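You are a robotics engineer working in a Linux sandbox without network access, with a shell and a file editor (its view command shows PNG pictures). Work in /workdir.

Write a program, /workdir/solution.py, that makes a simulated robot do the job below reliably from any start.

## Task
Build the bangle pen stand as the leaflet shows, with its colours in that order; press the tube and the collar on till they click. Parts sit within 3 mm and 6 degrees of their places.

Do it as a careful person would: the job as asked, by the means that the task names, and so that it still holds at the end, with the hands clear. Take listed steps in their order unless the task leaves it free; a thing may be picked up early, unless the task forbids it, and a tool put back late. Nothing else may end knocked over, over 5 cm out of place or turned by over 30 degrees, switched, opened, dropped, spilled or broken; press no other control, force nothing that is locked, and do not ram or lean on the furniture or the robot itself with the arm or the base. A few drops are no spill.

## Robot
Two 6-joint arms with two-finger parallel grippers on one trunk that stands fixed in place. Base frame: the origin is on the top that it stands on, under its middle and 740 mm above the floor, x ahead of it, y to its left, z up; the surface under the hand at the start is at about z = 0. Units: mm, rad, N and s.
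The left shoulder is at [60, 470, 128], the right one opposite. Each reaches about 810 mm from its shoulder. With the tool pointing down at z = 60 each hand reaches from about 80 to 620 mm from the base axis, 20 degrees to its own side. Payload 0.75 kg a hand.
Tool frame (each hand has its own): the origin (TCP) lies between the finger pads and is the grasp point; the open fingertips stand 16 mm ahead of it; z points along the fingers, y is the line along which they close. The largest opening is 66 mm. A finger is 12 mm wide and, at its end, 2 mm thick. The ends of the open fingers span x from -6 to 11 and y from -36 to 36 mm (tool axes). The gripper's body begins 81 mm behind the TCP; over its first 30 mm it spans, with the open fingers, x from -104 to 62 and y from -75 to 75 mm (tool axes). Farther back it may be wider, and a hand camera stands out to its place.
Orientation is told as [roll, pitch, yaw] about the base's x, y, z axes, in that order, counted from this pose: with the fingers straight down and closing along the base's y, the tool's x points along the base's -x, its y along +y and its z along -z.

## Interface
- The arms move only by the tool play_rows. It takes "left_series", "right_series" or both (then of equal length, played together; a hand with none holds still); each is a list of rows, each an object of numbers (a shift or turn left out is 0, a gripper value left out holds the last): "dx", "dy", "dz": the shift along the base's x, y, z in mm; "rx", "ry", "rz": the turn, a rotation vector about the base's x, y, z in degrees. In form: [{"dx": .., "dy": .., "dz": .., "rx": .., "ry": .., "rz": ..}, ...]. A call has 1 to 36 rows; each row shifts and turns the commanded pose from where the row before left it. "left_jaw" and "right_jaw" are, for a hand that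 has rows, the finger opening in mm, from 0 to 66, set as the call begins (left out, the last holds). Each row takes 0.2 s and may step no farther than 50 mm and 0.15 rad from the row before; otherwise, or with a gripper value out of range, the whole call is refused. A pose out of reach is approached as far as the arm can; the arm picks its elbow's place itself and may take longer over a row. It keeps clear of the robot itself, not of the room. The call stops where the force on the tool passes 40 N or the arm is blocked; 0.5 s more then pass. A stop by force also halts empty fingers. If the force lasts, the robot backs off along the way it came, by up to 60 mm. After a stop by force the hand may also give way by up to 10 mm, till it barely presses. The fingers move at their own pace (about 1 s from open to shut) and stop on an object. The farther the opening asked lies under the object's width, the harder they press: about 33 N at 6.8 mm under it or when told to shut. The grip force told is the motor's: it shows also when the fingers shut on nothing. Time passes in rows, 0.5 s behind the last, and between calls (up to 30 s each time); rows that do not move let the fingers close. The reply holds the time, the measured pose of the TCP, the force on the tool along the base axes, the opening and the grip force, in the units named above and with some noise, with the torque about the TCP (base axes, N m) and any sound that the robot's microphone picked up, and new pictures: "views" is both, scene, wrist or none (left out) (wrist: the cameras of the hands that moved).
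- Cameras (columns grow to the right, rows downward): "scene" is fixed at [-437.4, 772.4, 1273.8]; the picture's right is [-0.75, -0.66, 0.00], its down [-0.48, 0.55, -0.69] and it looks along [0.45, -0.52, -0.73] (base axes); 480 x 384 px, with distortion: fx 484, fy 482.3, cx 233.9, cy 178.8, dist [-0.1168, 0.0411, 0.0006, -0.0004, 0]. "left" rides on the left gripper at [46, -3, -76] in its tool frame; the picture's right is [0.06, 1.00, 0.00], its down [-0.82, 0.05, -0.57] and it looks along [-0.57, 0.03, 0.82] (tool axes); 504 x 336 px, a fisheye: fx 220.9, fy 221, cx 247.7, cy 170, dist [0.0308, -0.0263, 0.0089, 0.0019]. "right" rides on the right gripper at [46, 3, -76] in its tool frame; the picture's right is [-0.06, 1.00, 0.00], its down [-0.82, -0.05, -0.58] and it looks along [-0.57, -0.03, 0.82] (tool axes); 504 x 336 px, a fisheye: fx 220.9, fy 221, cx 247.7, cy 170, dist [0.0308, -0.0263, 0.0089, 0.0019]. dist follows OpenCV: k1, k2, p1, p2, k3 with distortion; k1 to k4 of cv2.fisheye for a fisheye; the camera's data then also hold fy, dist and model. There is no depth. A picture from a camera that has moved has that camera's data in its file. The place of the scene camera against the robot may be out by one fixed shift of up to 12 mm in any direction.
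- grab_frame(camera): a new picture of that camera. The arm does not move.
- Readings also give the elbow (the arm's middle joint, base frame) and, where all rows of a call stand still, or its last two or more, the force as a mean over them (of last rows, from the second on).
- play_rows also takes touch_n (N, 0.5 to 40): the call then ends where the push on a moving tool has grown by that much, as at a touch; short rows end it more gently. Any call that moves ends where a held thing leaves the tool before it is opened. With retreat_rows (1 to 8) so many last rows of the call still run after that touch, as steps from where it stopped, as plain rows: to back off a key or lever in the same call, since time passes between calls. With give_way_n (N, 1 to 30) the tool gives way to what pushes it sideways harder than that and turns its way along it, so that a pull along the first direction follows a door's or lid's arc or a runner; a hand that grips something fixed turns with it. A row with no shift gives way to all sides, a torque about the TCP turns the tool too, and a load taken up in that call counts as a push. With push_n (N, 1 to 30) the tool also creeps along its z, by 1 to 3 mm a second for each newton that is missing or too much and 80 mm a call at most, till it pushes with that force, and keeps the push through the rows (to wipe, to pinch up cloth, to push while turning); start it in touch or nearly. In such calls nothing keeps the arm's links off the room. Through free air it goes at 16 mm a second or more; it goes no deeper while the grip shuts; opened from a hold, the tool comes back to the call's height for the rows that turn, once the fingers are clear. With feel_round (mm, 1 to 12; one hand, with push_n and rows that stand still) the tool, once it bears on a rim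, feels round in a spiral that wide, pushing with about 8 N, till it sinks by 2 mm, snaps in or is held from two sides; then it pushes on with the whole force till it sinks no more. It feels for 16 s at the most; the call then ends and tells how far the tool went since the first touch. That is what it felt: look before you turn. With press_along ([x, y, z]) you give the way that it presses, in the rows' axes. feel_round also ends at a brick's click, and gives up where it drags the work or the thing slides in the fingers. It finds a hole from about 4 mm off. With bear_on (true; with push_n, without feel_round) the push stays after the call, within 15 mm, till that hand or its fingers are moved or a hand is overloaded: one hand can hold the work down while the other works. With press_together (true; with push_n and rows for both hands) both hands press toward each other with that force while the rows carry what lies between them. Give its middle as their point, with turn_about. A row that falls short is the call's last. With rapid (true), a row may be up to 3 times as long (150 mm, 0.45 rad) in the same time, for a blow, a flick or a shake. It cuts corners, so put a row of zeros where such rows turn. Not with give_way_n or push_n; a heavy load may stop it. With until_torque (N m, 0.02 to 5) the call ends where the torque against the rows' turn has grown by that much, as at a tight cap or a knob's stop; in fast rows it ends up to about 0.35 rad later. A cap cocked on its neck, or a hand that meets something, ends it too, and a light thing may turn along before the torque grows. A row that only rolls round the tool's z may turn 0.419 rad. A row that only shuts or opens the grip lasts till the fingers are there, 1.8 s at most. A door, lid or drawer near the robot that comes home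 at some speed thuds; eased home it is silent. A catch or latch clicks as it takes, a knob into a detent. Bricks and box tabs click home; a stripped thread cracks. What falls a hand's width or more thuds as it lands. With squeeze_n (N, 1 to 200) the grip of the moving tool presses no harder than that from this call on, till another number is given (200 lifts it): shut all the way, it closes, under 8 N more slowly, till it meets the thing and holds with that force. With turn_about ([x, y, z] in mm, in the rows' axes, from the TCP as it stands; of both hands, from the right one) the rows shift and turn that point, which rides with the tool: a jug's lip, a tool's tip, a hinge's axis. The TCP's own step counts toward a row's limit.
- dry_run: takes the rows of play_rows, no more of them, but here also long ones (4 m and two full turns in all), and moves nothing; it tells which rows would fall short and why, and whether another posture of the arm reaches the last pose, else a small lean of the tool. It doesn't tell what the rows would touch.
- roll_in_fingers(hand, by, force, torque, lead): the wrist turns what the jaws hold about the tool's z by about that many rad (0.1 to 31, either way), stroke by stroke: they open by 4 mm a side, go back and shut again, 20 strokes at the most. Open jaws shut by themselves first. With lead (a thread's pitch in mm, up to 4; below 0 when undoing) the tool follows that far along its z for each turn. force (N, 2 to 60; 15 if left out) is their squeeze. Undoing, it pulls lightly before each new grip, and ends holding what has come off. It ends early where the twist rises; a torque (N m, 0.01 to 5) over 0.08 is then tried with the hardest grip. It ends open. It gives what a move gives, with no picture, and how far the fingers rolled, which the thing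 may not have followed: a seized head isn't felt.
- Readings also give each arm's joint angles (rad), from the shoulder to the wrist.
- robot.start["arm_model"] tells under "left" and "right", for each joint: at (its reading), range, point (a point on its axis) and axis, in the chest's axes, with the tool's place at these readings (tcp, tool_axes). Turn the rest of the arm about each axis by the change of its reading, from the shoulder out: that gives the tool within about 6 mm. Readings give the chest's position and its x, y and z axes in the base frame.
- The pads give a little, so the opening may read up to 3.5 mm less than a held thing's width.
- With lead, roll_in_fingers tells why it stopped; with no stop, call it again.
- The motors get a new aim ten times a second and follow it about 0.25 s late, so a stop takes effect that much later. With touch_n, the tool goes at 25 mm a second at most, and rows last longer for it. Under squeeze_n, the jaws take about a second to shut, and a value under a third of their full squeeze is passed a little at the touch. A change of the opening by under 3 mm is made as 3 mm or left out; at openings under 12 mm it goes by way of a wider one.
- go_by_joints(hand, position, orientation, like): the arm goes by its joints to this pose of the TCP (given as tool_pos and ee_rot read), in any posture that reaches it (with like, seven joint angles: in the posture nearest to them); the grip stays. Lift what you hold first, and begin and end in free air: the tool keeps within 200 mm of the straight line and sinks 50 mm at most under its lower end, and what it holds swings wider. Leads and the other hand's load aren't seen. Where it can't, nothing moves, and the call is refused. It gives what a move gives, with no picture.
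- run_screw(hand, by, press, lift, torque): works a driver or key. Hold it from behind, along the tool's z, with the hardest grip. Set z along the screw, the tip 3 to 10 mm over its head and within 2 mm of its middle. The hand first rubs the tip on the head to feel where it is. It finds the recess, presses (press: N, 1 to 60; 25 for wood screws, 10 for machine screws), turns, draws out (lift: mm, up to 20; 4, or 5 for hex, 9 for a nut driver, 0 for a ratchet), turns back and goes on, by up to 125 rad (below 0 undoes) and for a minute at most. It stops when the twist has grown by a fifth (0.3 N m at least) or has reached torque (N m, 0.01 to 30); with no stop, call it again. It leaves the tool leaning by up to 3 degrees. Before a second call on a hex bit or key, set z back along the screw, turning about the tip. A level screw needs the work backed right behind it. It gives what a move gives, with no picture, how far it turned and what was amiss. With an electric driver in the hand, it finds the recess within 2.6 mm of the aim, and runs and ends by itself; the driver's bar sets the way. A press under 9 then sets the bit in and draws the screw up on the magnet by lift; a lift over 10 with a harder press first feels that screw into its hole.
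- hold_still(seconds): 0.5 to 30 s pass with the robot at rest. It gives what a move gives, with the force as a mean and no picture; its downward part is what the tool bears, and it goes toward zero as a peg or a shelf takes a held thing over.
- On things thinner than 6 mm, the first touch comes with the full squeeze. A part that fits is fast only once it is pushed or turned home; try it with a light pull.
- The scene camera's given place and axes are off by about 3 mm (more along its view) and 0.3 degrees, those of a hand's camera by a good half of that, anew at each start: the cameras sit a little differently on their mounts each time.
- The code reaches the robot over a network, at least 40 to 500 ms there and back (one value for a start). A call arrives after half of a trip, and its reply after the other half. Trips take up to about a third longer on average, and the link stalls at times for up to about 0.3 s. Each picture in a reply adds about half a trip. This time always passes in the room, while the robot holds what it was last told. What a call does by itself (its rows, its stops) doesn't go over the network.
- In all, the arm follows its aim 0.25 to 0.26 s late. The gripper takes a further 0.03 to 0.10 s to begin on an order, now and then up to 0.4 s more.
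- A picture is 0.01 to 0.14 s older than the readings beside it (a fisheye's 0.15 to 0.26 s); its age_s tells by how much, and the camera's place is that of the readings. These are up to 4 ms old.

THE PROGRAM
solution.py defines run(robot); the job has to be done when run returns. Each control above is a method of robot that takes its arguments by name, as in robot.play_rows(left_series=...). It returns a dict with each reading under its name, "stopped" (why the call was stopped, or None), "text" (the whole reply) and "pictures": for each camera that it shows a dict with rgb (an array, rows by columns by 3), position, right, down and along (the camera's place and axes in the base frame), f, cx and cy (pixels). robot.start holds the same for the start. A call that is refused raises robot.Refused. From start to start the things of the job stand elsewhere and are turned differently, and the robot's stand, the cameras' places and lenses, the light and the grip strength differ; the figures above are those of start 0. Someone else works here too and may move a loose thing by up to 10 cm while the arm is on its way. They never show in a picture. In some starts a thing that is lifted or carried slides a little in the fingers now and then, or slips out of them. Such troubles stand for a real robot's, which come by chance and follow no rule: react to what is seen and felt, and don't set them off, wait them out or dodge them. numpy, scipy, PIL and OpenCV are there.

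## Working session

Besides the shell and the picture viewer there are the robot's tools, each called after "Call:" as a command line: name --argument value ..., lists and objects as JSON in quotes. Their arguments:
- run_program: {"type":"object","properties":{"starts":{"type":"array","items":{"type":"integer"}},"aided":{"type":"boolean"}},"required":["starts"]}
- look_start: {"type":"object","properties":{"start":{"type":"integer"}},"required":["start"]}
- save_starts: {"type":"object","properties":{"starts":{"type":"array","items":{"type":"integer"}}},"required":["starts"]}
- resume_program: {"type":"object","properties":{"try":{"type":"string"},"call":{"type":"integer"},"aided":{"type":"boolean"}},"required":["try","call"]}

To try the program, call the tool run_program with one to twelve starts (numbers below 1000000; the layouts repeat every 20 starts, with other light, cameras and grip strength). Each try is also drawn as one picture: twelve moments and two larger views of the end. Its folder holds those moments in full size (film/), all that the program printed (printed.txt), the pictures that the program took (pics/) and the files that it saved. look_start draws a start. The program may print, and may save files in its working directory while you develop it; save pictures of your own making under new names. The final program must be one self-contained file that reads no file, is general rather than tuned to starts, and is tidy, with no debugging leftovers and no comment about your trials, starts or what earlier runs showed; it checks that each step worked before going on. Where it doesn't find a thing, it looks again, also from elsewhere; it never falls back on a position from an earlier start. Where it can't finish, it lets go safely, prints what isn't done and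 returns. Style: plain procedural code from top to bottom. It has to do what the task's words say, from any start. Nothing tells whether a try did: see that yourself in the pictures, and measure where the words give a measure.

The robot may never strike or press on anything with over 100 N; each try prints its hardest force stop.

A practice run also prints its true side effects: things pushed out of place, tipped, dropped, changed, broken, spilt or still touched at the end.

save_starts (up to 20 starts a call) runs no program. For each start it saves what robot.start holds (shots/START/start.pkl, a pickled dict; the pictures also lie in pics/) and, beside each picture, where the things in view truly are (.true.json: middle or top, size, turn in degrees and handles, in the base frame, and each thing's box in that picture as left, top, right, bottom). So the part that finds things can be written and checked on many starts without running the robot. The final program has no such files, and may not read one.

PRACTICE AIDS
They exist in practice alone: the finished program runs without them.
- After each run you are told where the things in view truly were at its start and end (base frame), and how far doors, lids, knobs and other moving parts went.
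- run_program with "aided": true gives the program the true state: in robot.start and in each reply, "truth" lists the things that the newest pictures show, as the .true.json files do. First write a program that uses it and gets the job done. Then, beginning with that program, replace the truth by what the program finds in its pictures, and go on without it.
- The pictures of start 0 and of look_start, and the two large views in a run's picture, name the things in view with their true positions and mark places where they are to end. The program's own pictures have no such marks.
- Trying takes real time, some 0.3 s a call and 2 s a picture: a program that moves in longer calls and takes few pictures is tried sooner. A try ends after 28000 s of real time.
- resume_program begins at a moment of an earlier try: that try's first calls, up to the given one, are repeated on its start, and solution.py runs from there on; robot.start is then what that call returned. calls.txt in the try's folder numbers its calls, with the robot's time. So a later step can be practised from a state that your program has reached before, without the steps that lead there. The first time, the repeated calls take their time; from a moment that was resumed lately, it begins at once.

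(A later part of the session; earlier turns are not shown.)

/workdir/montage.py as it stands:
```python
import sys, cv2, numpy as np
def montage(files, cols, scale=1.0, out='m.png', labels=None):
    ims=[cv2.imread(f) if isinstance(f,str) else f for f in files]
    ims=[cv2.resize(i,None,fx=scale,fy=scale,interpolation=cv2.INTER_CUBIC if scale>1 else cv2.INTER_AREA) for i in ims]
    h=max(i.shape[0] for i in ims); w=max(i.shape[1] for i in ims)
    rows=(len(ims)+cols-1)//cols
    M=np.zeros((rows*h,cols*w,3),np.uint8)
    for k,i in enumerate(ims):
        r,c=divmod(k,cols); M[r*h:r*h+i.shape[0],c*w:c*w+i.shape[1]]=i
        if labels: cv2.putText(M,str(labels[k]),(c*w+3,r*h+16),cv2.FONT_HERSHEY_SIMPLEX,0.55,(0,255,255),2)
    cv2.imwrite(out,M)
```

View /workdir/m.png

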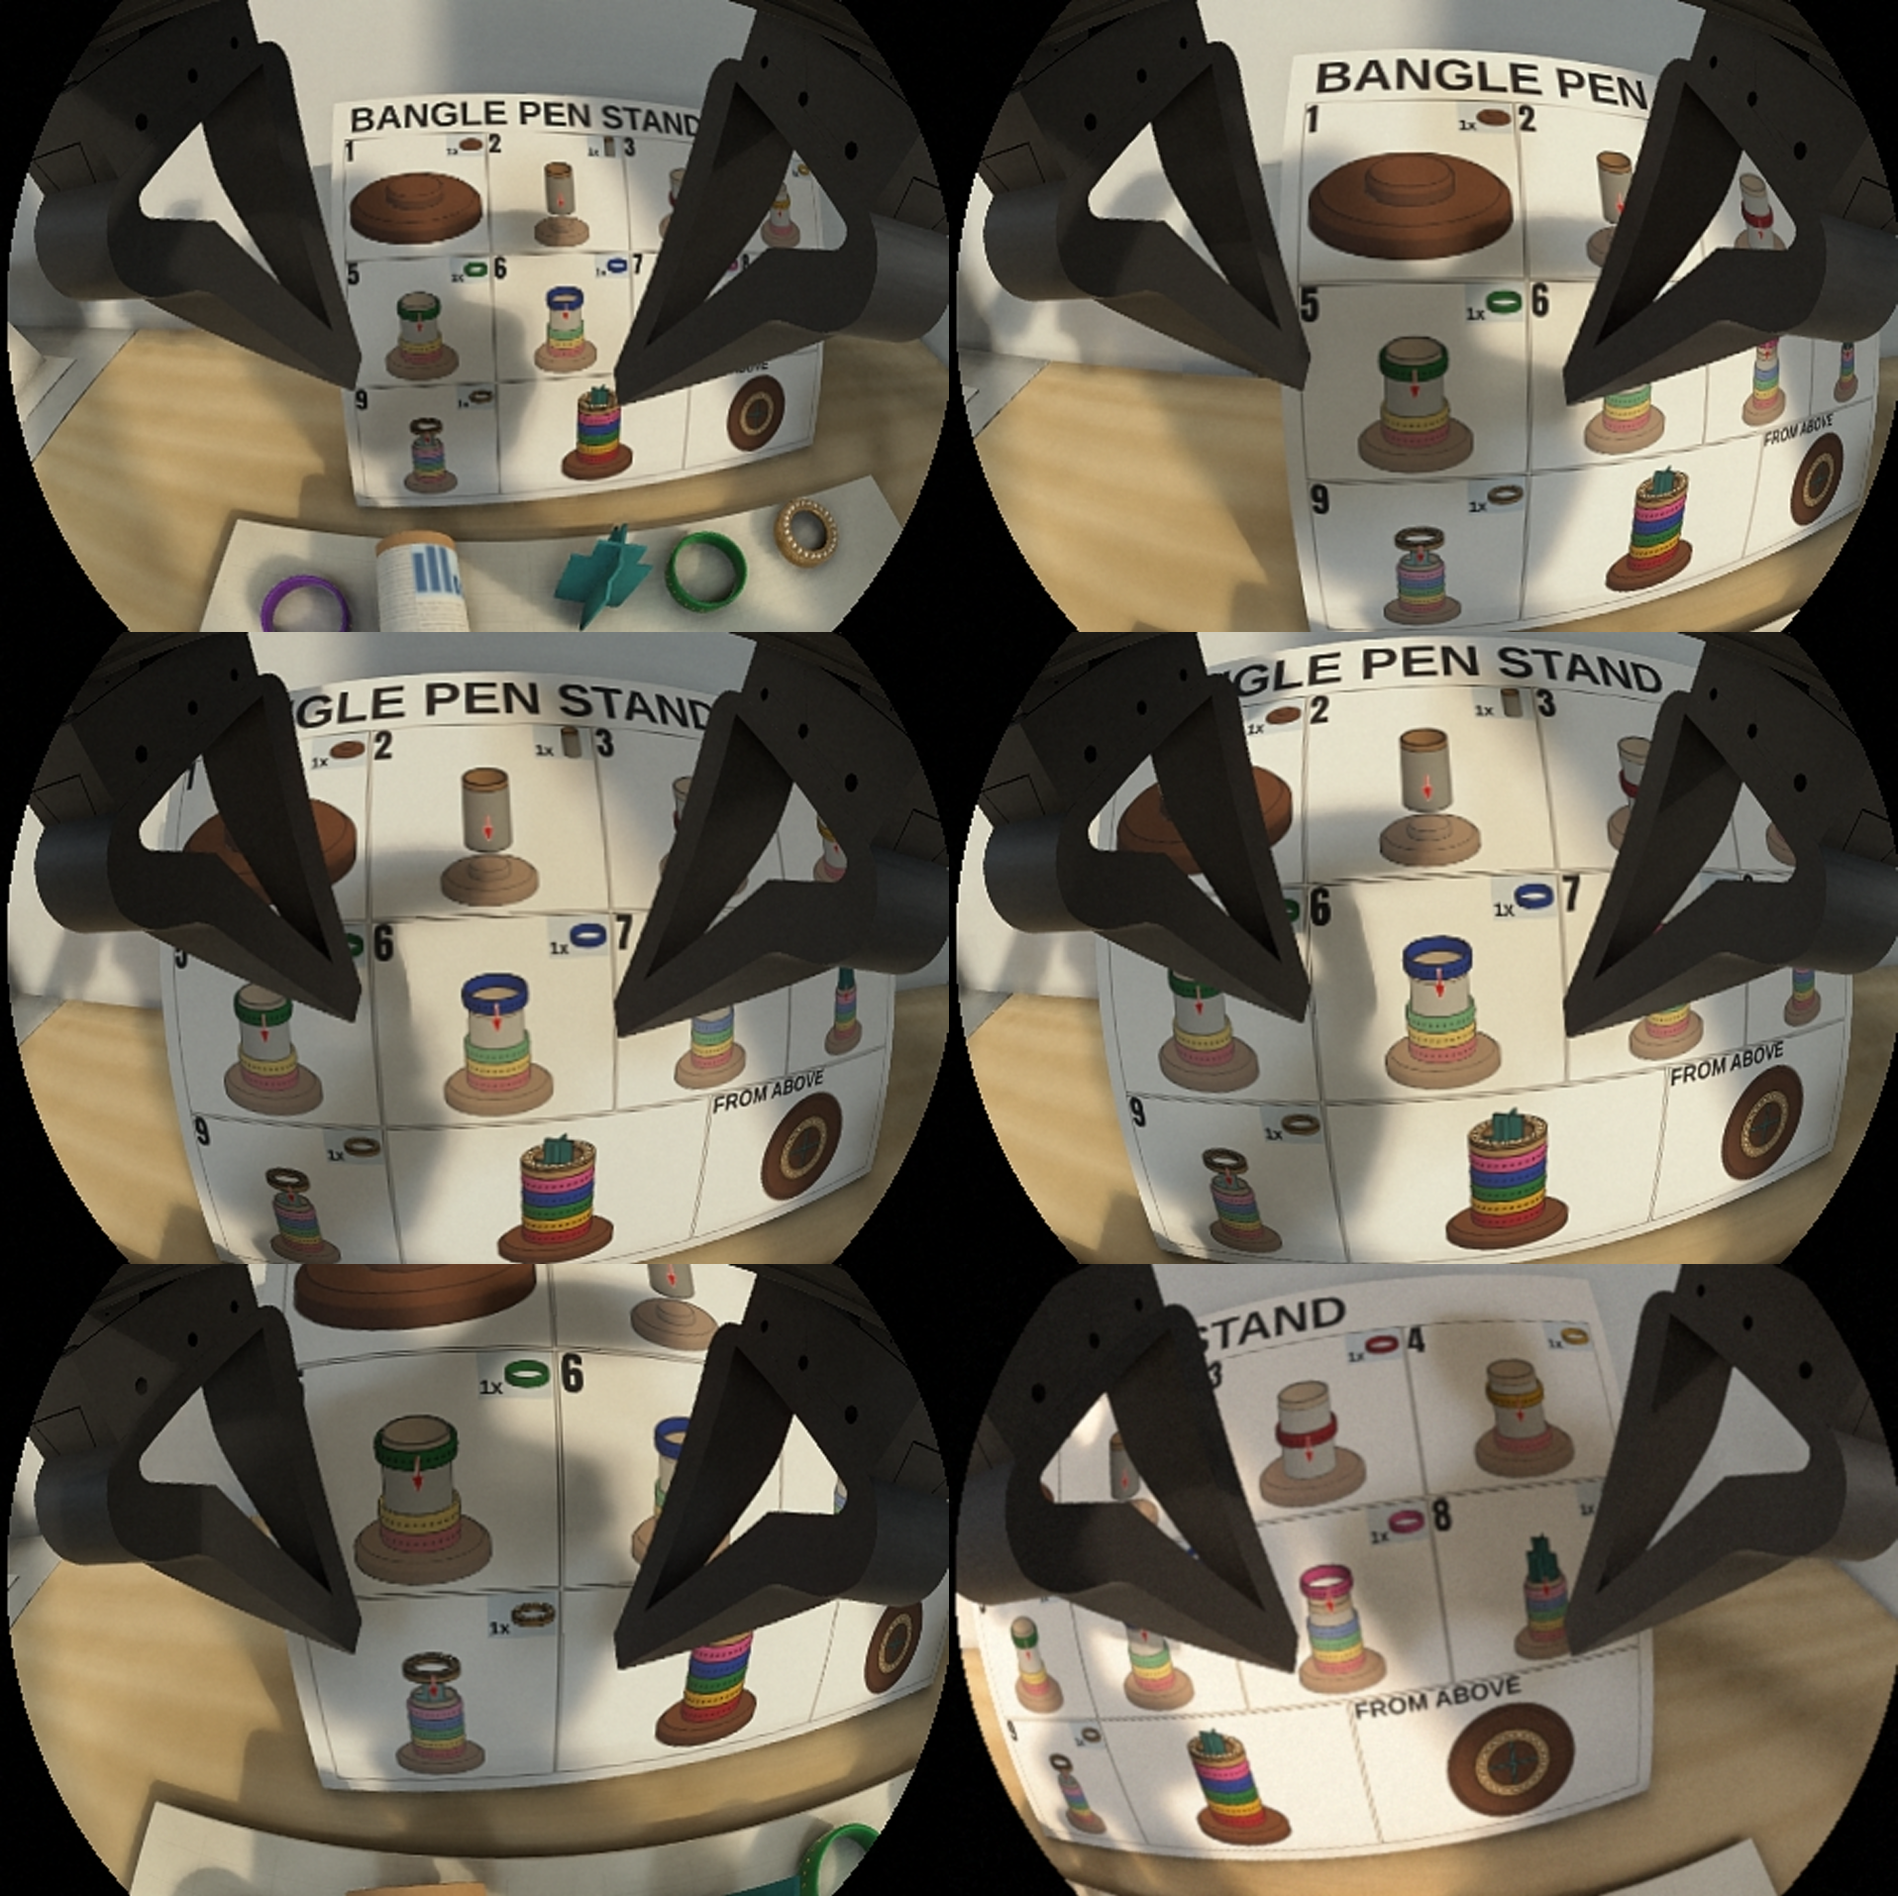

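View /workdir/m2.png

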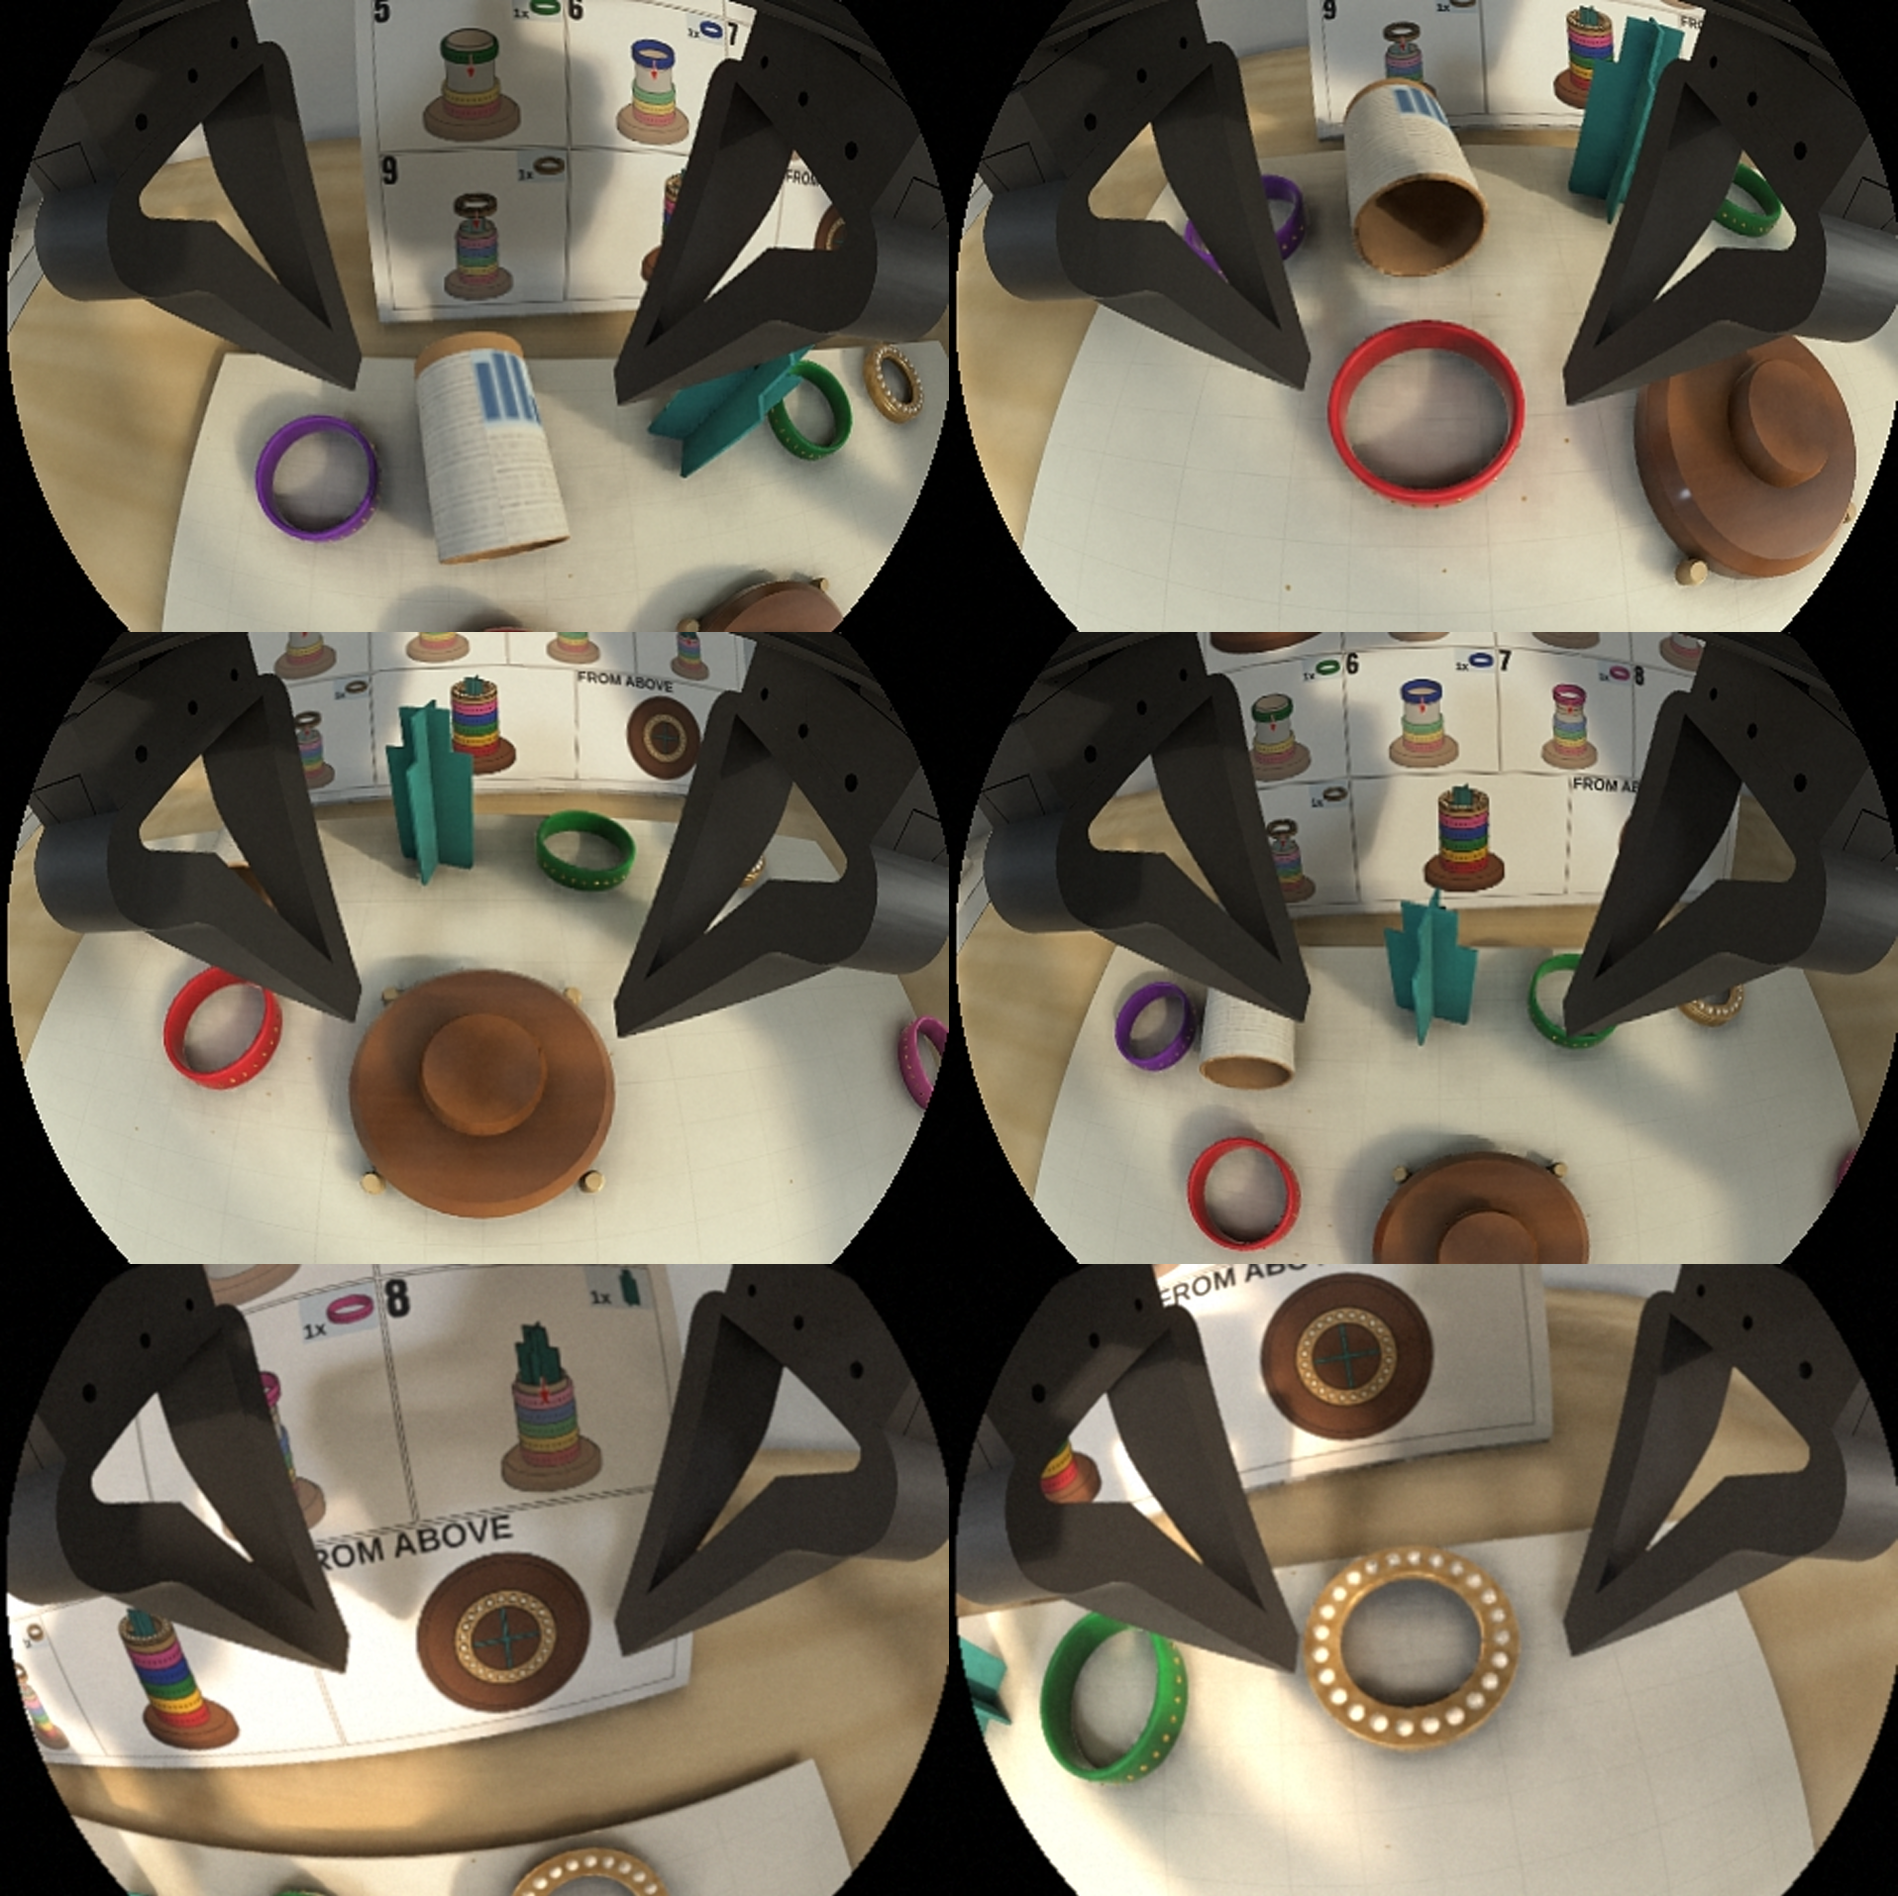

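```bash
mkdir -p /workdir/dev; cd /workdir; mv montage.py dev/; cat > dev/kin.py <<'EOF'
import numpy as np
from scipy.spatial.transform import Rotation as Rot
R0=np.diag([-1.,1,-1])
IDX=[0,1,3,4,5,6]
def rot(v): return Rot.from_rotvec(v).as_matrix()
def logr(R): return Rot.from_matrix(R).as_rotvec()
def pose(r,h):
    return np.array(r[h+'_tool_pos'],float), Rot.from_euler('xyz',r[h+'_ee_rot']).as_matrix()@R0
def joints(r,h): return np.array(r[h+'_joint angles'],float)[IDX]
def make_arm(start,h):
    m=start['arm_model'][h]
    ax=np.array(m['axis'])[IDX]; ax/=np.linalg.norm(ax,axis=1)[:,None]
    c=np.array([0,0,128.])
    U,_,V=np.linalg.svd(np.array(m['tool_axes']).T)
    return dict(at=np.array(m['at'])[IDX],axis=ax,point=np.array(m['point'])[IDX]+c,tcp=np.array(m['tcp'])+c,R=U@V,range=np.array(m['range'])[IDX])
def fk(A,q):
    R=np.eye(3);t=np.zeros(3);P=[];W=[]
    for i in range(6):
        w=R@A['axis'][i];p=R@A['point'][i]+t
        P.append(p);W.append(w)
        Q=rot(w*(q[i]-A['at'][i]))
        R=Q@R;t=Q@(t-p)+p
    p=R@A['tcp']+t
    P=np.array(P);W=np.array(W)
    J=np.vstack([np.cross(W,p-P).T,W.T])
    return p,R@A['R'],J,P,W
def ik(A,p,R,q):
    q=q.copy()
    for _ in range(30):
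        p1,R1,J,_,_=fk(A,q)
        e=np.r_[p-p1,logr(R@R1.T)*200]
        if np.abs(e).max()<1e-3: break
        J=J*np.array([1,1,1,200,200,200])[:,None]
        d=np.linalg.solve(J.T@J+1*np.eye(6),J.T@e)
        q+=d*min(1,0.4/np.abs(d).max())
    return q,np.abs(e).max()
EOF
cd dev; python3 - <<'EOF'
import pickle
from kin import *
np.set_printoptions(precision=3,suppress=True,linewidth=160)
L=pickle.load(open('../runs/003_start0/log.pkl','rb'))
st=L[0][1]
print(L[1][1].keys())
for h in ('left','right'):
    A=make_arm(st,h)
    p,R,J,P,W=fk(A,np.zeros(6)); print(h,p,R,P,W,sep='\n')
    for tag,r in L:
        p,R,J,_,_=fk(A,joints(r,h)); p1,R1=pose(r,h)
        s=''
        if h in r['pictures']:
            c=r['pictures'][h]; Rc=np.array([c['right'],c['down'],c['along']]).T
            s=str(R1.T@(c['position']-p1))+str(np.degrees(logr(R1.T@Rc)))+str(c['age_s'])
        if h=='left' or s: print(tag,p-p1,np.degrees(logr(R@R1.T)),s)
EOF
```

```text
dict_keys(['stopped', 'text', 'clock', 'left_tool_pos', 'left_ee_rot', 'left_wrist_force', 'left_mean force', 'left_torque', 'left_width', 'left_grip_force', 'left_joint angles', 'left_elbow', 'right_tool_pos', 'right_ee_rot', 'right_wrist_force', 'right_mean force', 'right_torque', 'right_width', 'right_grip_force', 'right_joint angles', 'right_elbow', "left joints allow a turn about the tool's z of", 'chest position', 'chest axes', 'truth', 'pictures'])
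left
[119.33  469.986 927.729]
[[ 1.     0.001 -0.001]
 [-0.001  1.    -0.   ]
 [ 0.001  0.     1.   ]]
[[ 60.    470.     80.   ]
 [ 60.    470.    128.   ]
 [119.537 470.026 427.985]
 [119.53  469.989 628.043]
 [119.469 469.965 728.008]
 [119.458 469.977 832.82 ]]
[[ 0.  0. -1.]
 [-0.  1.  0.]
 [-0.  1.  0.]
 [-0. -0. -1.]
 [-0.  1. -0.]
 [-0.  0. -1.]]
start [0.429 0.392 0.05 ] [-0.018  0.016  0.046] [ 45.173  -3.62  -76.145][-28.139 -26.422  83.627]0.202
leaf1 [ 0.005 -0.364 -0.308] [-0.077  0.056 -0.005] [ 45.831  -3.827 -76.111][-28.128 -26.45   83.653]0.174
again [ 0.292  0.209 -0.398] [-0.03  -0.014  0.039] 
again [0.406 0.168 0.192] [-0.008 -0.09   0.078] 
leaf2 [-0.028  0.072 -0.257] [ 0.045 -0.002  0.027] [ 45.465  -3.519 -75.785][-28.205 -26.361  83.685]0.169
leaf3 [0.342 0.645 0.714] [-0.09  -0.02   0.104] [ 45.469  -3.601 -75.829][-28.2   -26.409  83.63 ]0.176
leaf4 [ 0.441  0.508 -0.28 ] [0.08  0.024 0.148] [ 45.485  -3.894 -76.098][-28.242 -26.387  83.643]0.174
leaf5 [-0.326 -0.099 -0.502] [ 0.031  0.041 -0.043] [ 45.492  -3.927 -76.086][-28.142 -26.437  83.655]0.184
up [0.227 0.117 0.374] [-0.067 -0.021  0.093] 
tube [0.408 0.242 0.45 ] [-0.041 -0.119  0.051] [ 45.5    -3.766 -76.298][-28.2   -26.417  83.639]0.197
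red [ 0.029  0.328 -0.366] [ 0.167  0.018 -0.01 ] [ 45.371  -3.757 -76.237][-28.267 -26.362  83.661]0.193
foot [-0.163  0.067  0.03 ] [-0.059 -0.029 -0.111] [ 45.567  -3.482 -76.304][-28.173 -26.484  83.657]0.179
div [ 0.278 -0.138 -0.049] [-0.04   0.03   0.043] [ 45.478  -3.952 -76.303][-28.142 -26.395  83.629]0.175
away [-0.193 -0.235 -0.193] [0.039 0.01  0.045] 
leaf6 [-0.367 -0.125  0.003] [-0.01  -0.012 -0.07 ] 
leaf7 [0.28  0.255 0.203] [-0.01  -0.012  0.044] 
collar [0.48  0.155 0.203] [-0.01  -0.012  0.044] 
collar [ 0.088  0.404 -0.396] [0.09  0.128 0.044] 
away [0.118 0.325 0.195] [0.023 0.035 0.044] 
right
[ 119.34  -470.051  927.789]
[[ 1.    -0.001 -0.001]
 [ 0.001  1.    -0.   ]
 [ 0.001  0.     1.   ]]
[[  60.    -470.      80.   ]
 [  60.    -470.     128.   ]
 [ 119.465 -469.985  428.065]
 [ 119.537 -469.964  628.112]
 [ 119.519 -470.016  728.06 ]
 [ 119.453 -469.982  832.775]]
[[ 0.  0.  1.]
 [ 0.  1.  0.]
 [ 0.  1.  0.]
 [-0. -0.  1.]
 [ 0.  1.  0.]
 [-0.  0.  1.]]
start [ 0.296 -0.319  0.53 ] [ 0.075 -0.087 -0.049] [ 46.731   2.354 -76.831][-27.018 -28.53   90.224]0.237
leaf6 [ 0.528  0.061 -0.363] [0.025 0.007 0.059] [ 46.178   2.07  -76.427][-26.963 -28.453  90.261]0.229
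leaf7 [ 0.097 -0.122  0.04 ] [-0.087 -0.013  0.   ] [ 45.947   2.197 -76.633][-26.927 -28.522  90.177]0.239
collar [-0.177  0.013  0.429] [0.039 0.014 0.063] [ 46.999   2.292 -76.462][-26.967 -28.449  90.203]0.235
collar [ 0.131 -0.113 -0.298] [ 0.026  0.037 -0.041] [ 46.485   2.134 -76.591][-26.934 -28.41   90.245]0.246
away [ 0.138 -0.398 -0.37 ] [-0.102  0.04  -0.045] [ 46.8   2.3 -76.5][-26.939 -28.498  90.253]0.22
```

```bash
cd /workdir; cat > dev/collect.py <<'EOF'
import pickle
def run(robot):
    LOG=[('start',None,robot.start,None)]
    S={'r':robot.start}
    T={t['name']:t for t in robot.start['truth']}
    foot=np.array(T['round foot']['centre'])
    rng=np.random.default_rng(int(abs(robot.start['left_tool_pos'][0])*10))
    A={h:make_arm(robot.start,h) for h in ('left','right')}
    C={h:pose(robot.start,h) for h in A}
    def step(h,p,R,views='none',tag='',still=2,v=30):
        p0,Rr=C[h]
        d=np.array(p)-p0; w=logr(R@Rr.T)
        n=int(max(1,np.ceil(np.linalg.norm(d)/v),np.ceil(np.linalg.norm(w)/0.12)))
        wd=np.degrees(w)/n
        rows=[dict(dx=d[0]/n,dy=d[1]/n,dz=d[2]/n,rx=wd[0],ry=wd[1],rz=wd[2])]*n+[{}]*still
        S['r']=r=robot.play_rows(**{h+'_series':rows},views=views)
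        C[h]=(np.array(p,float),R)
        if r['stopped']: print(tag,r['stopped'])
        LOG.append((tag,h,r,C[h]))
        return r
    def ori(az,tilt,yaw):
        return rot([0,0,az])@rot([0,-tilt,0])@rot([0,0,yaw])@R0
    park={'left':np.array([250,430,250.]),'right':np.array([250,-430,250.])}
    for h in A: step(h,park[h],R0,tag='park')
    for h,s in (('left',1),('right',-1)):
        k=0
        while k<22:
            p=np.array([foot[0]+rng.uniform(-130,60),foot[1]+s*rng.uniform(-30,220),rng.uniform(170,260)])
            az=np.arctan2(p[1]-s*470,p[0]-60)
            R=rot([0,0,az+rng.uniform(-.7,.7)])@rot([0,-rng.uniform(-.5,.45),0])@rot([0,0,rng.uniform(-1.2,1.2)])@R0
            cam=p+R@[46,0,-76]; al=R@[-.45,0,.89]; hit=cam-al*cam[2]/al[2]
            if abs(hit[0]-foot[0]-40)>150 or abs(hit[1]-foot[1])>200 or np.hypot(*p[:2])<170: continue
            q,e=ik(A[h],p,R,joints(S['r'],h))
            if e>.1 or q[2]<0.5 or (q<A[h]['range'][:,0]+.1).any() or (q>A[h]['range'][:,1]-.1).any() or abs(q[4])<.5: continue
            step(h,p,R,'wrist','view',still=3); k+=1
            if k%4==0:
                for j in range(8):
                    sc=rng.choice([1,2,4,8])
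                    p=p+rng.normal(size=3)*sc; R=rot(rng.normal(size=3)*sc*0.003)@R
                    step(h,p,R,tag='small',still=1)
                step(h,p,R,'wrist','view',still=1)
        step(h,park[h],R0,tag='park')
    LOG.append(('scene',None,robot.grab_frame(camera='scene'),None))
    pickle.dump(LOG,open('log.pkl','wb'))
EOF
cat dev/kin.py dev/collect.py > solution.py
```

```text
(no output)
```

Call:
run_program --starts '[0,8,16]' --aided true

```text
start 0: the program ran to its end; ended at 233 s after 139 calls; force stops 0; side effects: none; picture: runs/004_start0/film.png
truly, at the start (base frame, mm): red silk bangle middle [323.0, 157.0, 20.0], turned -19.0 degrees; yellow silk bangle middle [174.0, -173.0, 14.0], turned -24.0 degrees; green silk bangle middle [438.0, -20.0, 20.0], turned 14.0 degrees; blue silk bangle middle [177.0, 63.0, 14.0], turned 64.0 degrees; pink silk bangle middle [280.0, -223.0, 20.0], turned -168.0 degrees; card divider middle [433.0, 65.0, 58.0], turned -107.0 degrees; card tube middle [424.0, 165.0, 37.0], turned 155.0 degrees; pearl collar middle [447.0, -120.0, 18.0], turned 36.0 degrees; purple silk bangle middle [413.0, 240.0, 20.0], turned -90.0 degrees; round foot middle [303.0, 40.0, 25.0], turned -90.0 degrees; cream work board middle [343.0, 40.0, 10.0], turned -90.0 degrees; pen stand leaflet middle [621.0, 24.0, 133.0], turned -86.0 degrees
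truly, at the end (base frame, mm): red silk bangle middle [323.0, 157.0, 20.0], turned -19.0 degrees; yellow silk bangle middle [174.0, -173.0, 14.0], turned -24.0 degrees; green silk bangle middle [438.0, -20.0, 20.0], turned 14.0 degrees; blue silk bangle middle [177.0, 63.0, 14.0], turned 64.0 degrees; pink silk bangle middle [280.0, -223.0, 20.0], turned -168.0 degrees; card divider middle [433.0, 65.0, 58.0], turned -107.0 degrees; card tube middle [424.0, 165.0, 37.0], turned 155.0 degrees; pearl collar middle [447.0, -120.0, 18.0], turned 36.0 degrees; purple silk bangle middle [413.0, 240.0, 20.0], turned -90.0 degrees; thin bangle middle [258.0, 720.0, 18.0], turned -90.0 degrees; bangle rest middle [258.0, 720.0, 8.0], turned -90.0 degrees; thin bangle middle [160.0, 720.0, 18.0], turned -90.0 degrees; thin bangle middle [356.0, 720.0, 18.0], turned -90.0 degrees

start 8: the program ran to its end; ended at 271 s after 139 calls; force stops 0; side effects: none; picture: runs/004_start8/film.png
truly, at the start (base frame, mm): red silk bangle middle [285.0, 227.0, 20.0], turned -171.0 degrees; yellow silk bangle middle [117.0, -67.0, 8.0], turned -80.0 degrees; green silk bangle middle [288.0, -69.0, 20.0], turned -6.0 degrees; blue silk bangle middle [136.0, 24.0, 15.0], turned -116.0 degrees; pink silk bangle middle [153.0, -232.0, 15.0], turned -178.0 degrees; card divider middle [373.0, 53.0, 58.0], turned -145.0 degrees; card tube middle [327.0, 137.0, 37.0], turned 141.0 degrees; pearl collar middle [268.0, -173.0, 18.0], turned 144.0 degrees; purple silk bangle middle [363.0, 240.0, 20.0], turned -90.0 degrees; pen stand leaflet middle [564.0, 67.0, 133.0], turned -92.0 degrees; cream work board middle [293.0, 40.0, 10.0], turned -90.0 degrees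; round foot middle [253.0, 40.0, 25.0], turned -90.0 degrees
truly, at the end (base frame, mm): red silk bangle middle [285.0, 227.0, 20.0], turned -171.0 degrees; yellow silk bangle middle [117.0, -67.0, 8.0], turned -80.0 degrees; green silk bangle middle [288.0, -69.0, 20.0], turned -6.0 degrees; blue silk bangle middle [136.0, 24.0, 15.0], turned -116.0 degrees; pink silk bangle middle [153.0, -232.0, 15.0], turned -178.0 degrees; card divider middle [373.0, 53.0, 58.0], turned -145.0 degrees; card tube middle [327.0, 137.0, 37.0], turned 141.0 degrees; pearl collar middle [268.0, -173.0, 18.0], turned 144.0 degrees; purple silk bangle middle [363.0, 240.0, 20.0], turned -90.0 degrees; round foot middle [253.0, 40.0, 25.0], turned -90.0 degrees; cream work board middle [293.0, 40.0, 10.0], turned -90.0 degrees; thin bangle middle [208.0, 720.0, 18.0], turned -90.0 degrees; bangle rest middle [208.0, 720.0, 8.0], turned -90.0 degrees
park stopped in row 4 (right hand): the arm was blocked (upper arm on something outside); the commanded pose is now the measured one

start 16: the program ran to its end; ended at 268 s after 139 calls; force stops 0; side effects: none; picture: runs/004_start16/film.png
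truly, at the start (base frame, mm): red silk bangle middle [253.0, 210.0, 20.0], turned -90.0 degrees; yellow silk bangle middle [110.0, -51.0, 8.0], turned 93.0 degrees; green silk bangle middle [272.0, -155.0, 20.0], turned 1.0 degrees; blue silk bangle middle [155.0, 238.0, 20.0], turned 19.0 degrees; pink silk bangle middle [189.0, -212.0, 20.0], turned 71.0 degrees; card divider middle [351.0, -85.0, 58.0], turned -93.0 degrees; card tube middle [401.0, -3.0, 37.0], turned 176.0 degrees; pearl collar middle [411.0, -229.0, 18.0], turned 28.0 degrees; purple silk bangle middle [363.0, 190.0, 20.0], turned -90.0 degrees; round foot middle [253.0, -10.0, 25.0], turned -90.0 degrees; cream work board middle [293.0, -10.0, 10.0], turned -90.0 degrees; pen stand leaflet middle [576.0, -9.0, 133.0], turned -90.0 degrees
truly, at the end (base frame, mm): red silk bangle middle [253.0, 210.0, 20.0], turned -90.0 degrees; yellow silk bangle middle [110.0, -51.0, 8.0], turned 93.0 degrees; green silk bangle middle [272.0, -155.0, 20.0], turned 1.0 degrees; blue silk bangle middle [155.0, 238.0, 20.0], turned 19.0 degrees; pink silk bangle middle [189.0, -212.0, 20.0], turned 71.0 degrees; card divider middle [351.0, -85.0, 58.0], turned -93.0 degrees; card tube middle [401.0, -3.0, 37.0], turned 176.0 degrees; pearl collar middle [411.0, -229.0, 18.0], turned 28.0 degrees; purple silk bangle middle [363.0, 190.0, 20.0], turned -90.0 degrees
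```

```bash
ls /workdir/runs
```

```text
002_start1
003_start0
004_start0
004_start16
004_start8
```

```bash
cd /workdir/dev; python3 - <<'EOF'
import pickle
from kin import *
np.set_printoptions(precision=2,suppress=True,linewidth=170)
L=pickle.load(open('../runs/004_start8/log.pkl','rb'))
for i,(tag,h,r,c) in enumerate(L):
    if tag=='park': print(i,h,r['stopped'],r[h+'_tool_pos'],r[h+'_elbow'],joints(r,h),r[h+'_wrist_force'])
print(L[-3][2]['right_elbow'],L[-3][2]['right_tool_pos'], joints(L[-3][2],'right'))
L=pickle.load(open('../runs/004_start0/log.pkl','rb'))
st=L[0][2];A={h:make_arm(st,h) for h in ('left','right')}
prev={h:joints(st,h) for h in A}
for i,(tag,h,r,c) in enumerate(L[:40]):
    if c is None: continue
    q=joints(r,h);qc,e=ik(A[h],c[0],c[1],q)
    p,R,J,_,_=fk(A[h],q)
    tau=J[:3].T@np.array(r[h+'_wrist_force'])/1000+J[3:].T@np.array(r[h+'_torque'])
    print(tag,h,'dq',(q-prev[h])*1000//1,'lag',(qc-q)*1000//1,'tau',tau)
    prev[h]=q
EOF
```

```text
1 left None [248.7, 426.6, 255.3] [-41.9, 492.9, 415.0] [ 0.22 -0.55  1.98  0.01  1.7   0.22] [4.3, -1.8, 2.4]
2 right None [251.7, -428.2, 256.4] [-40.2, -491.1, 416.0] [ 0.21 -0.54  1.98  0.01  1.7   0.21] [5.3, 2.0, 3.5]
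70 left None [249.9, 429.9, 254.1] [-43.0, 490.9, 415.1] [ 0.2  -0.55  1.99  0.01  1.69  0.19] [3.9, -1.6, 1.4]
138 right stopped in row 4 (right hand): the arm was blocked (upper arm on something outside); the commanded pose is now the measured one [175.7, -231.6, 220.6] [34.1, -533.8, 425.9] [ 1.18 -0.42  2.03 -0.09  1.37  0.5 ] [1.0, -3.0, -1.4]
[51.1, -511.2, 430.9] [152.9, -179.1, 219.4] [ 1.34 -0.33  1.97 -0.13  1.27  0.5 ]
park left dq [-680. -591.  591.    9.  -19. -677.] lag [20. -7. 15. -9. -6. 19.] tau [ 0.3  -0.28 -2.4   0.33 -1.43  0.05]
park right dq [-694. -738.  653.    5.   58. -684.] lag [ 10.   0.  20.  -5. -11.   5.] tau [-0.12 -0.21 -2.15 -0.16 -1.27  0.02]
view left dq [ 937.  548. -396. -128. -462.  124.] lag [  4.  11. -12. -15.  -4.   9.] tau [-0.22  0.78  2.85  0.11  1.54  0.04]
view left dq [   9. -277.  252.   47.  254.  858.] lag [-11.  -7.  13.   7.  -6.  -6.] tau [ 0.1   0.02 -2.29 -0.14 -1.69 -0.01]
view left dq [ -432.   321.  -150.   203.  -257. -2457.] lag [  6.  -6.   9. -13. -35.   7.] tau [ 0.17  0.68  2.91 -0.12  1.54  0.01]
view left dq [ 158. -361.  266. -136.   36.  935.] lag [ 14.  -8.  13. -24. -11.  24.] tau [ 0.02  0.19 -2.17  0.13 -1.74  0.05]
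small left dq [  7. -10.  12.  -4.   0.  15.] lag [ 14. -12.  16. -24. -21.  22.] tau [ 0.23 -0.19 -2.59  0.2  -1.41 -0.02]
small left dq [-11.  -5. -13.   9.  34.  -3.] lag [  5. -10.   2. -17. -16.  10.] tau [ 0.09  0.86  1.43 -0.    0.21  0.01]
small left dq [-5.  0. -1.  0.  0. -4.] lag [ 11.  -8.   1. -20. -13.  15.] tau [ 0.12  1.04  1.24 -0.04  0.1  -0.03]
small left dq [ 27.  -6.   0. -14.   0.  28.] lag [ 14. -10.   4. -24. -17.  25.] tau [-0.22  0.69 -0.7  -0.06 -0.7   0.02]
small left dq [ 10.  -3. -12.   0.  13.   9.] lag [ 18.  -2.  -8. -28.  -7.  23.] tau [-0.21  1.21  1.62 -0.09  0.14 -0.03]
small left dq [ 0.  0.  0. -2.  0.  8.] lag [ 16.  -5.  -1. -23.  -9.  24.] tau [-0.23  1.04  0.29 -0.08 -0.66  0.  ]
small left dq [  5.   0. -17.   0.  20.   6.] lag [ 17.   0.  -4. -25. -13.  20.] tau [-0.21  0.87  1.66 -0.08  0.35 -0.02]
small left dq [ 16.  -6.   6.  -3. -11.  12.] lag [ 12.  -8.  12. -19. -19.  17.] tau [-0.18 -0.04 -2.21 -0.06 -1.23  0.01]
view left dq [0. 0. 1. 0. 0. 0.] lag [ 12.  -8.  11. -19. -19.  17.] tau [-0.12 -0.13 -2.14 -0.01 -1.14  0.01]
view left dq [ 334.  438. -516.   -3.  225.  280.] lag [  3.   3. -11. -12.   2.   3.] tau [-0.17  1.    3.21 -0.12  1.67  0.02]
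view left dq [-146.  232. -111.  -16. -165.  -35.] lag [  1.   6. -18. -16.   1.   6.] tau [ 0.09  0.24  1.17 -0.02  0.99 -0.02]
view left dq [   2. -189.  293.  -38.  431.  145.] lag [  3. -14.   8. -14.  -3.   5.] tau [ 0.16  0.07 -2.93  0.02 -2.11  0.01]
view left dq [   0.  -75. -190.  136.   25.  195.] lag [  8. -19.  -1.  -6.  -6.   6.] tau [-0.23  1.33  1.22 -0.3  -0.19 -0.  ]
small left dq [-17.   0.  -8.   0.  14.   0.] lag [  4. -16.  -5. -10.   2.   4.] tau [ 0.    1.24  0.9  -0.1  -0.35  0.03]
small left dq [ 11. -25.   6.  13. -15.   2.] lag [  6. -17.  11.  -8.  -8.   4.] tau [-0.39  0.22 -2.46 -0.2  -1.61  0.03]
small left dq [ 0. -2.  3.  0. -3.  0.] lag [  7. -19.  11. -11.  -9.   0.] tau [-0.2  -0.16 -2.76 -0.06 -1.61 -0.  ]
small left dq [ 6. -6.  4. -4.  0.  5.] lag [  4. -16.   9. -11.  -5.   1.] tau [-0.23  0.3  -2.56  0.07 -1.94 -0.01]
small left dq [ 0. -2.  0.  0.  0.  2.] lag [ 10. -13.   3. -17.   0.   3.] tau [-0.02  0.22 -1.5   0.09 -1.33 -0.03]
small left dq [  3.  -6.  24. -20. -15.  27.] lag [  6. -15.   8.  -9.  -8.   6.] tau [-0.21 -0.24 -2.81  0.03 -1.54 -0.04]
small left dq [ 10.   0. -11.   6.  14.  21.] lag [  6.  11. -15. -10.   5.   2.] tau [-0.01  0.66  2.62 -0.24  1.13  0.01]
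small left dq [ 3.  0.  0.  0. -5.  3.] lag [  7.   0.   5. -10.  -2.   5.] tau [-0.22 -0.79 -1.65 -0.1  -0.45  0.01]
view left dq [0. 0. 0. 0. 0. 0.] lag [  7.   0.   5. -10.  -2.   5.] tau [-0.25 -0.21 -0.83 -0.19 -0.33  0.02]
view left dq [ -57.   79.  133.  -17. -444.  157.] lag [ 4.  3. 11. -9. -7.  9.] tau [-0.1  -1.18 -1.21  0.06 -0.06 -0.01]
view left dq [-191. -284.   94.  -27.  280. -578.] lag [  5. -14.  11. -16.  -6.  -2.] tau [ 0.08 -0.34 -2.75  0.15 -1.73  0.02]
view left dq [ 99. 210. -18. 186.  80. 326.] lag [  4.  10. -16.  -8.   4.   1.] tau [ 0.42  0.17  2.2  -0.14  1.09  0.01]
view left dq [-123.   94. -178. -193.  149. -579.] lag [  2.   0.   1. -18. -10.  -7.] tau [-0.02 -0.19  1.75  0.1   1.11 -0.03]
small left dq [ -8.  22. -19.  -9.  18. -27.] lag [  0.  -2.   4. -16. -13.  -5.] tau [ 0.29  0.16  2.57  0.26  1.35 -0.01]
small left dq [0. 1. 0. 0. 0. 0.] lag [  4.  -1.   6. -19. -19.  -7.] tau [ 0.23 -0.14  1.17  0.21  1.03 -0.06]
small left dq [  0.  13. -15.   0.   0.   0.] lag [  7.  -1.   1. -13. -16.   2.] tau [0.16 0.31 2.44 0.05 1.41 0.  ]
small left dq [-13.   0.   0.  -7.  17.   5.] lag [  2. -15.  10. -19. -10.   1.] tau [ 0.21  0.23 -1.08  0.16 -1.06 -0.02]
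small left dq [  0.   0. -24.  -3.  22.  37.] lag [  0.  -2.  -3. -18.  -6.  -1.] tau [-0.19  0.97  2.34 -0.02  0.62 -0.07]
small left dq [-11.   0.  -5.  -6.  10.   0.] lag [  3.   0.  -7. -15.  -5.  -1.] tau [0.14 0.66 1.88 0.   0.54 0.03]
small left dq [  9.   0.   9.   9. -11.  20.] lag [  4. -15.   9. -13. -12.  -1.] tau [-0.02 -0.26 -2.48 -0.13 -1.19  0.04]
```

View /workdir/runs/004_start8/film.png

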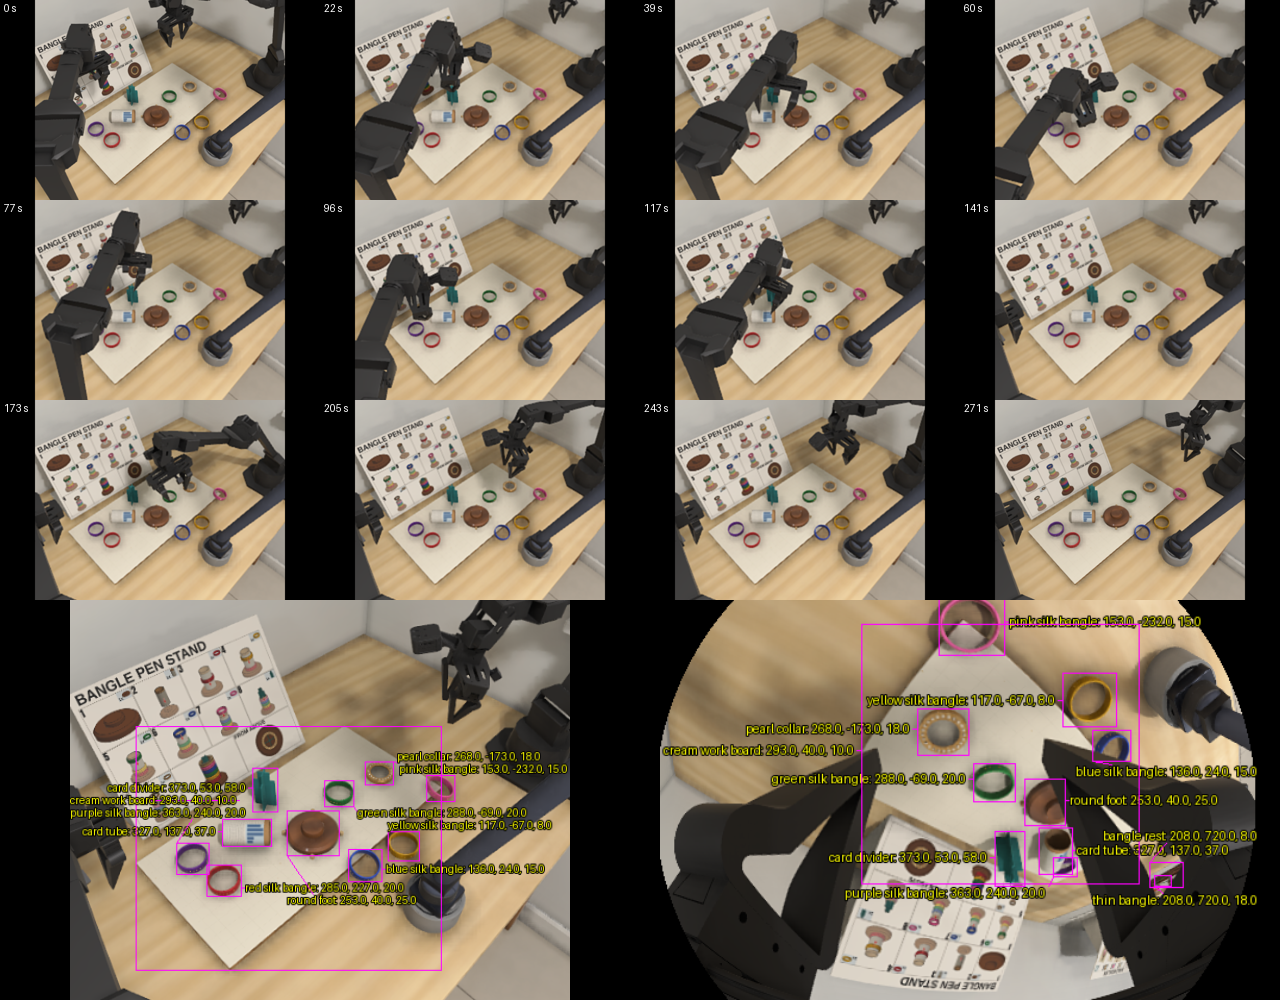

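```bash
cd /workdir/dev; cat > lag.py <<'EOF'
import pickle
from kin import *
import matplotlib; matplotlib.use('Agg'); import matplotlib.pyplot as plt
fig,ax=plt.subplots(6,4,figsize=(18,13))
col=0
for s in (0,16):
  L=pickle.load(open(f'../runs/004_start{s}/log.pkl','rb'))
  st=L[0][2];A={h:make_arm(st,h) for h in ('left','right')}
  for hh in A:
    prev=joints(st,hh);D=[];G=[];T=[]
    for i,(tag,h,r,c) in enumerate(L):
        if h!=hh: continue
        q=joints(r,h);qc,e=ik(A[h],c[0],c[1],q)
        D.append(q-prev);G.append(qc-q);prev=q;T.append(tag)
    D=np.array(D)*1000;G=np.array(G)*1000
    for j in range(6):
        ax[j,col].plot(G[:,j],'k-',lw=.5)
        ax[j,col].scatter(range(len(G)),G[:,j],c=['r' if d>1.5 else 'b' if d<-1.5 else 'g' for d in D[:,j]],s=[40 if t!='small' else 10 for t in T]);ax[j,col].grid()
    col+=1
plt.tight_layout();plt.savefig('../m.png',dpi=80)
EOF
python3 lag.py
```

```text
Traceback (most recent call last):
  File "/workdir/dev/lag.py", line 3, in <module>
    import matplotlib; matplotlib.use('Agg'); import matplotlib.pyplot as plt
    ^^^^^^^^^^^^^^^^^
ModuleNotFoundError: No module named 'matplotlib'
```

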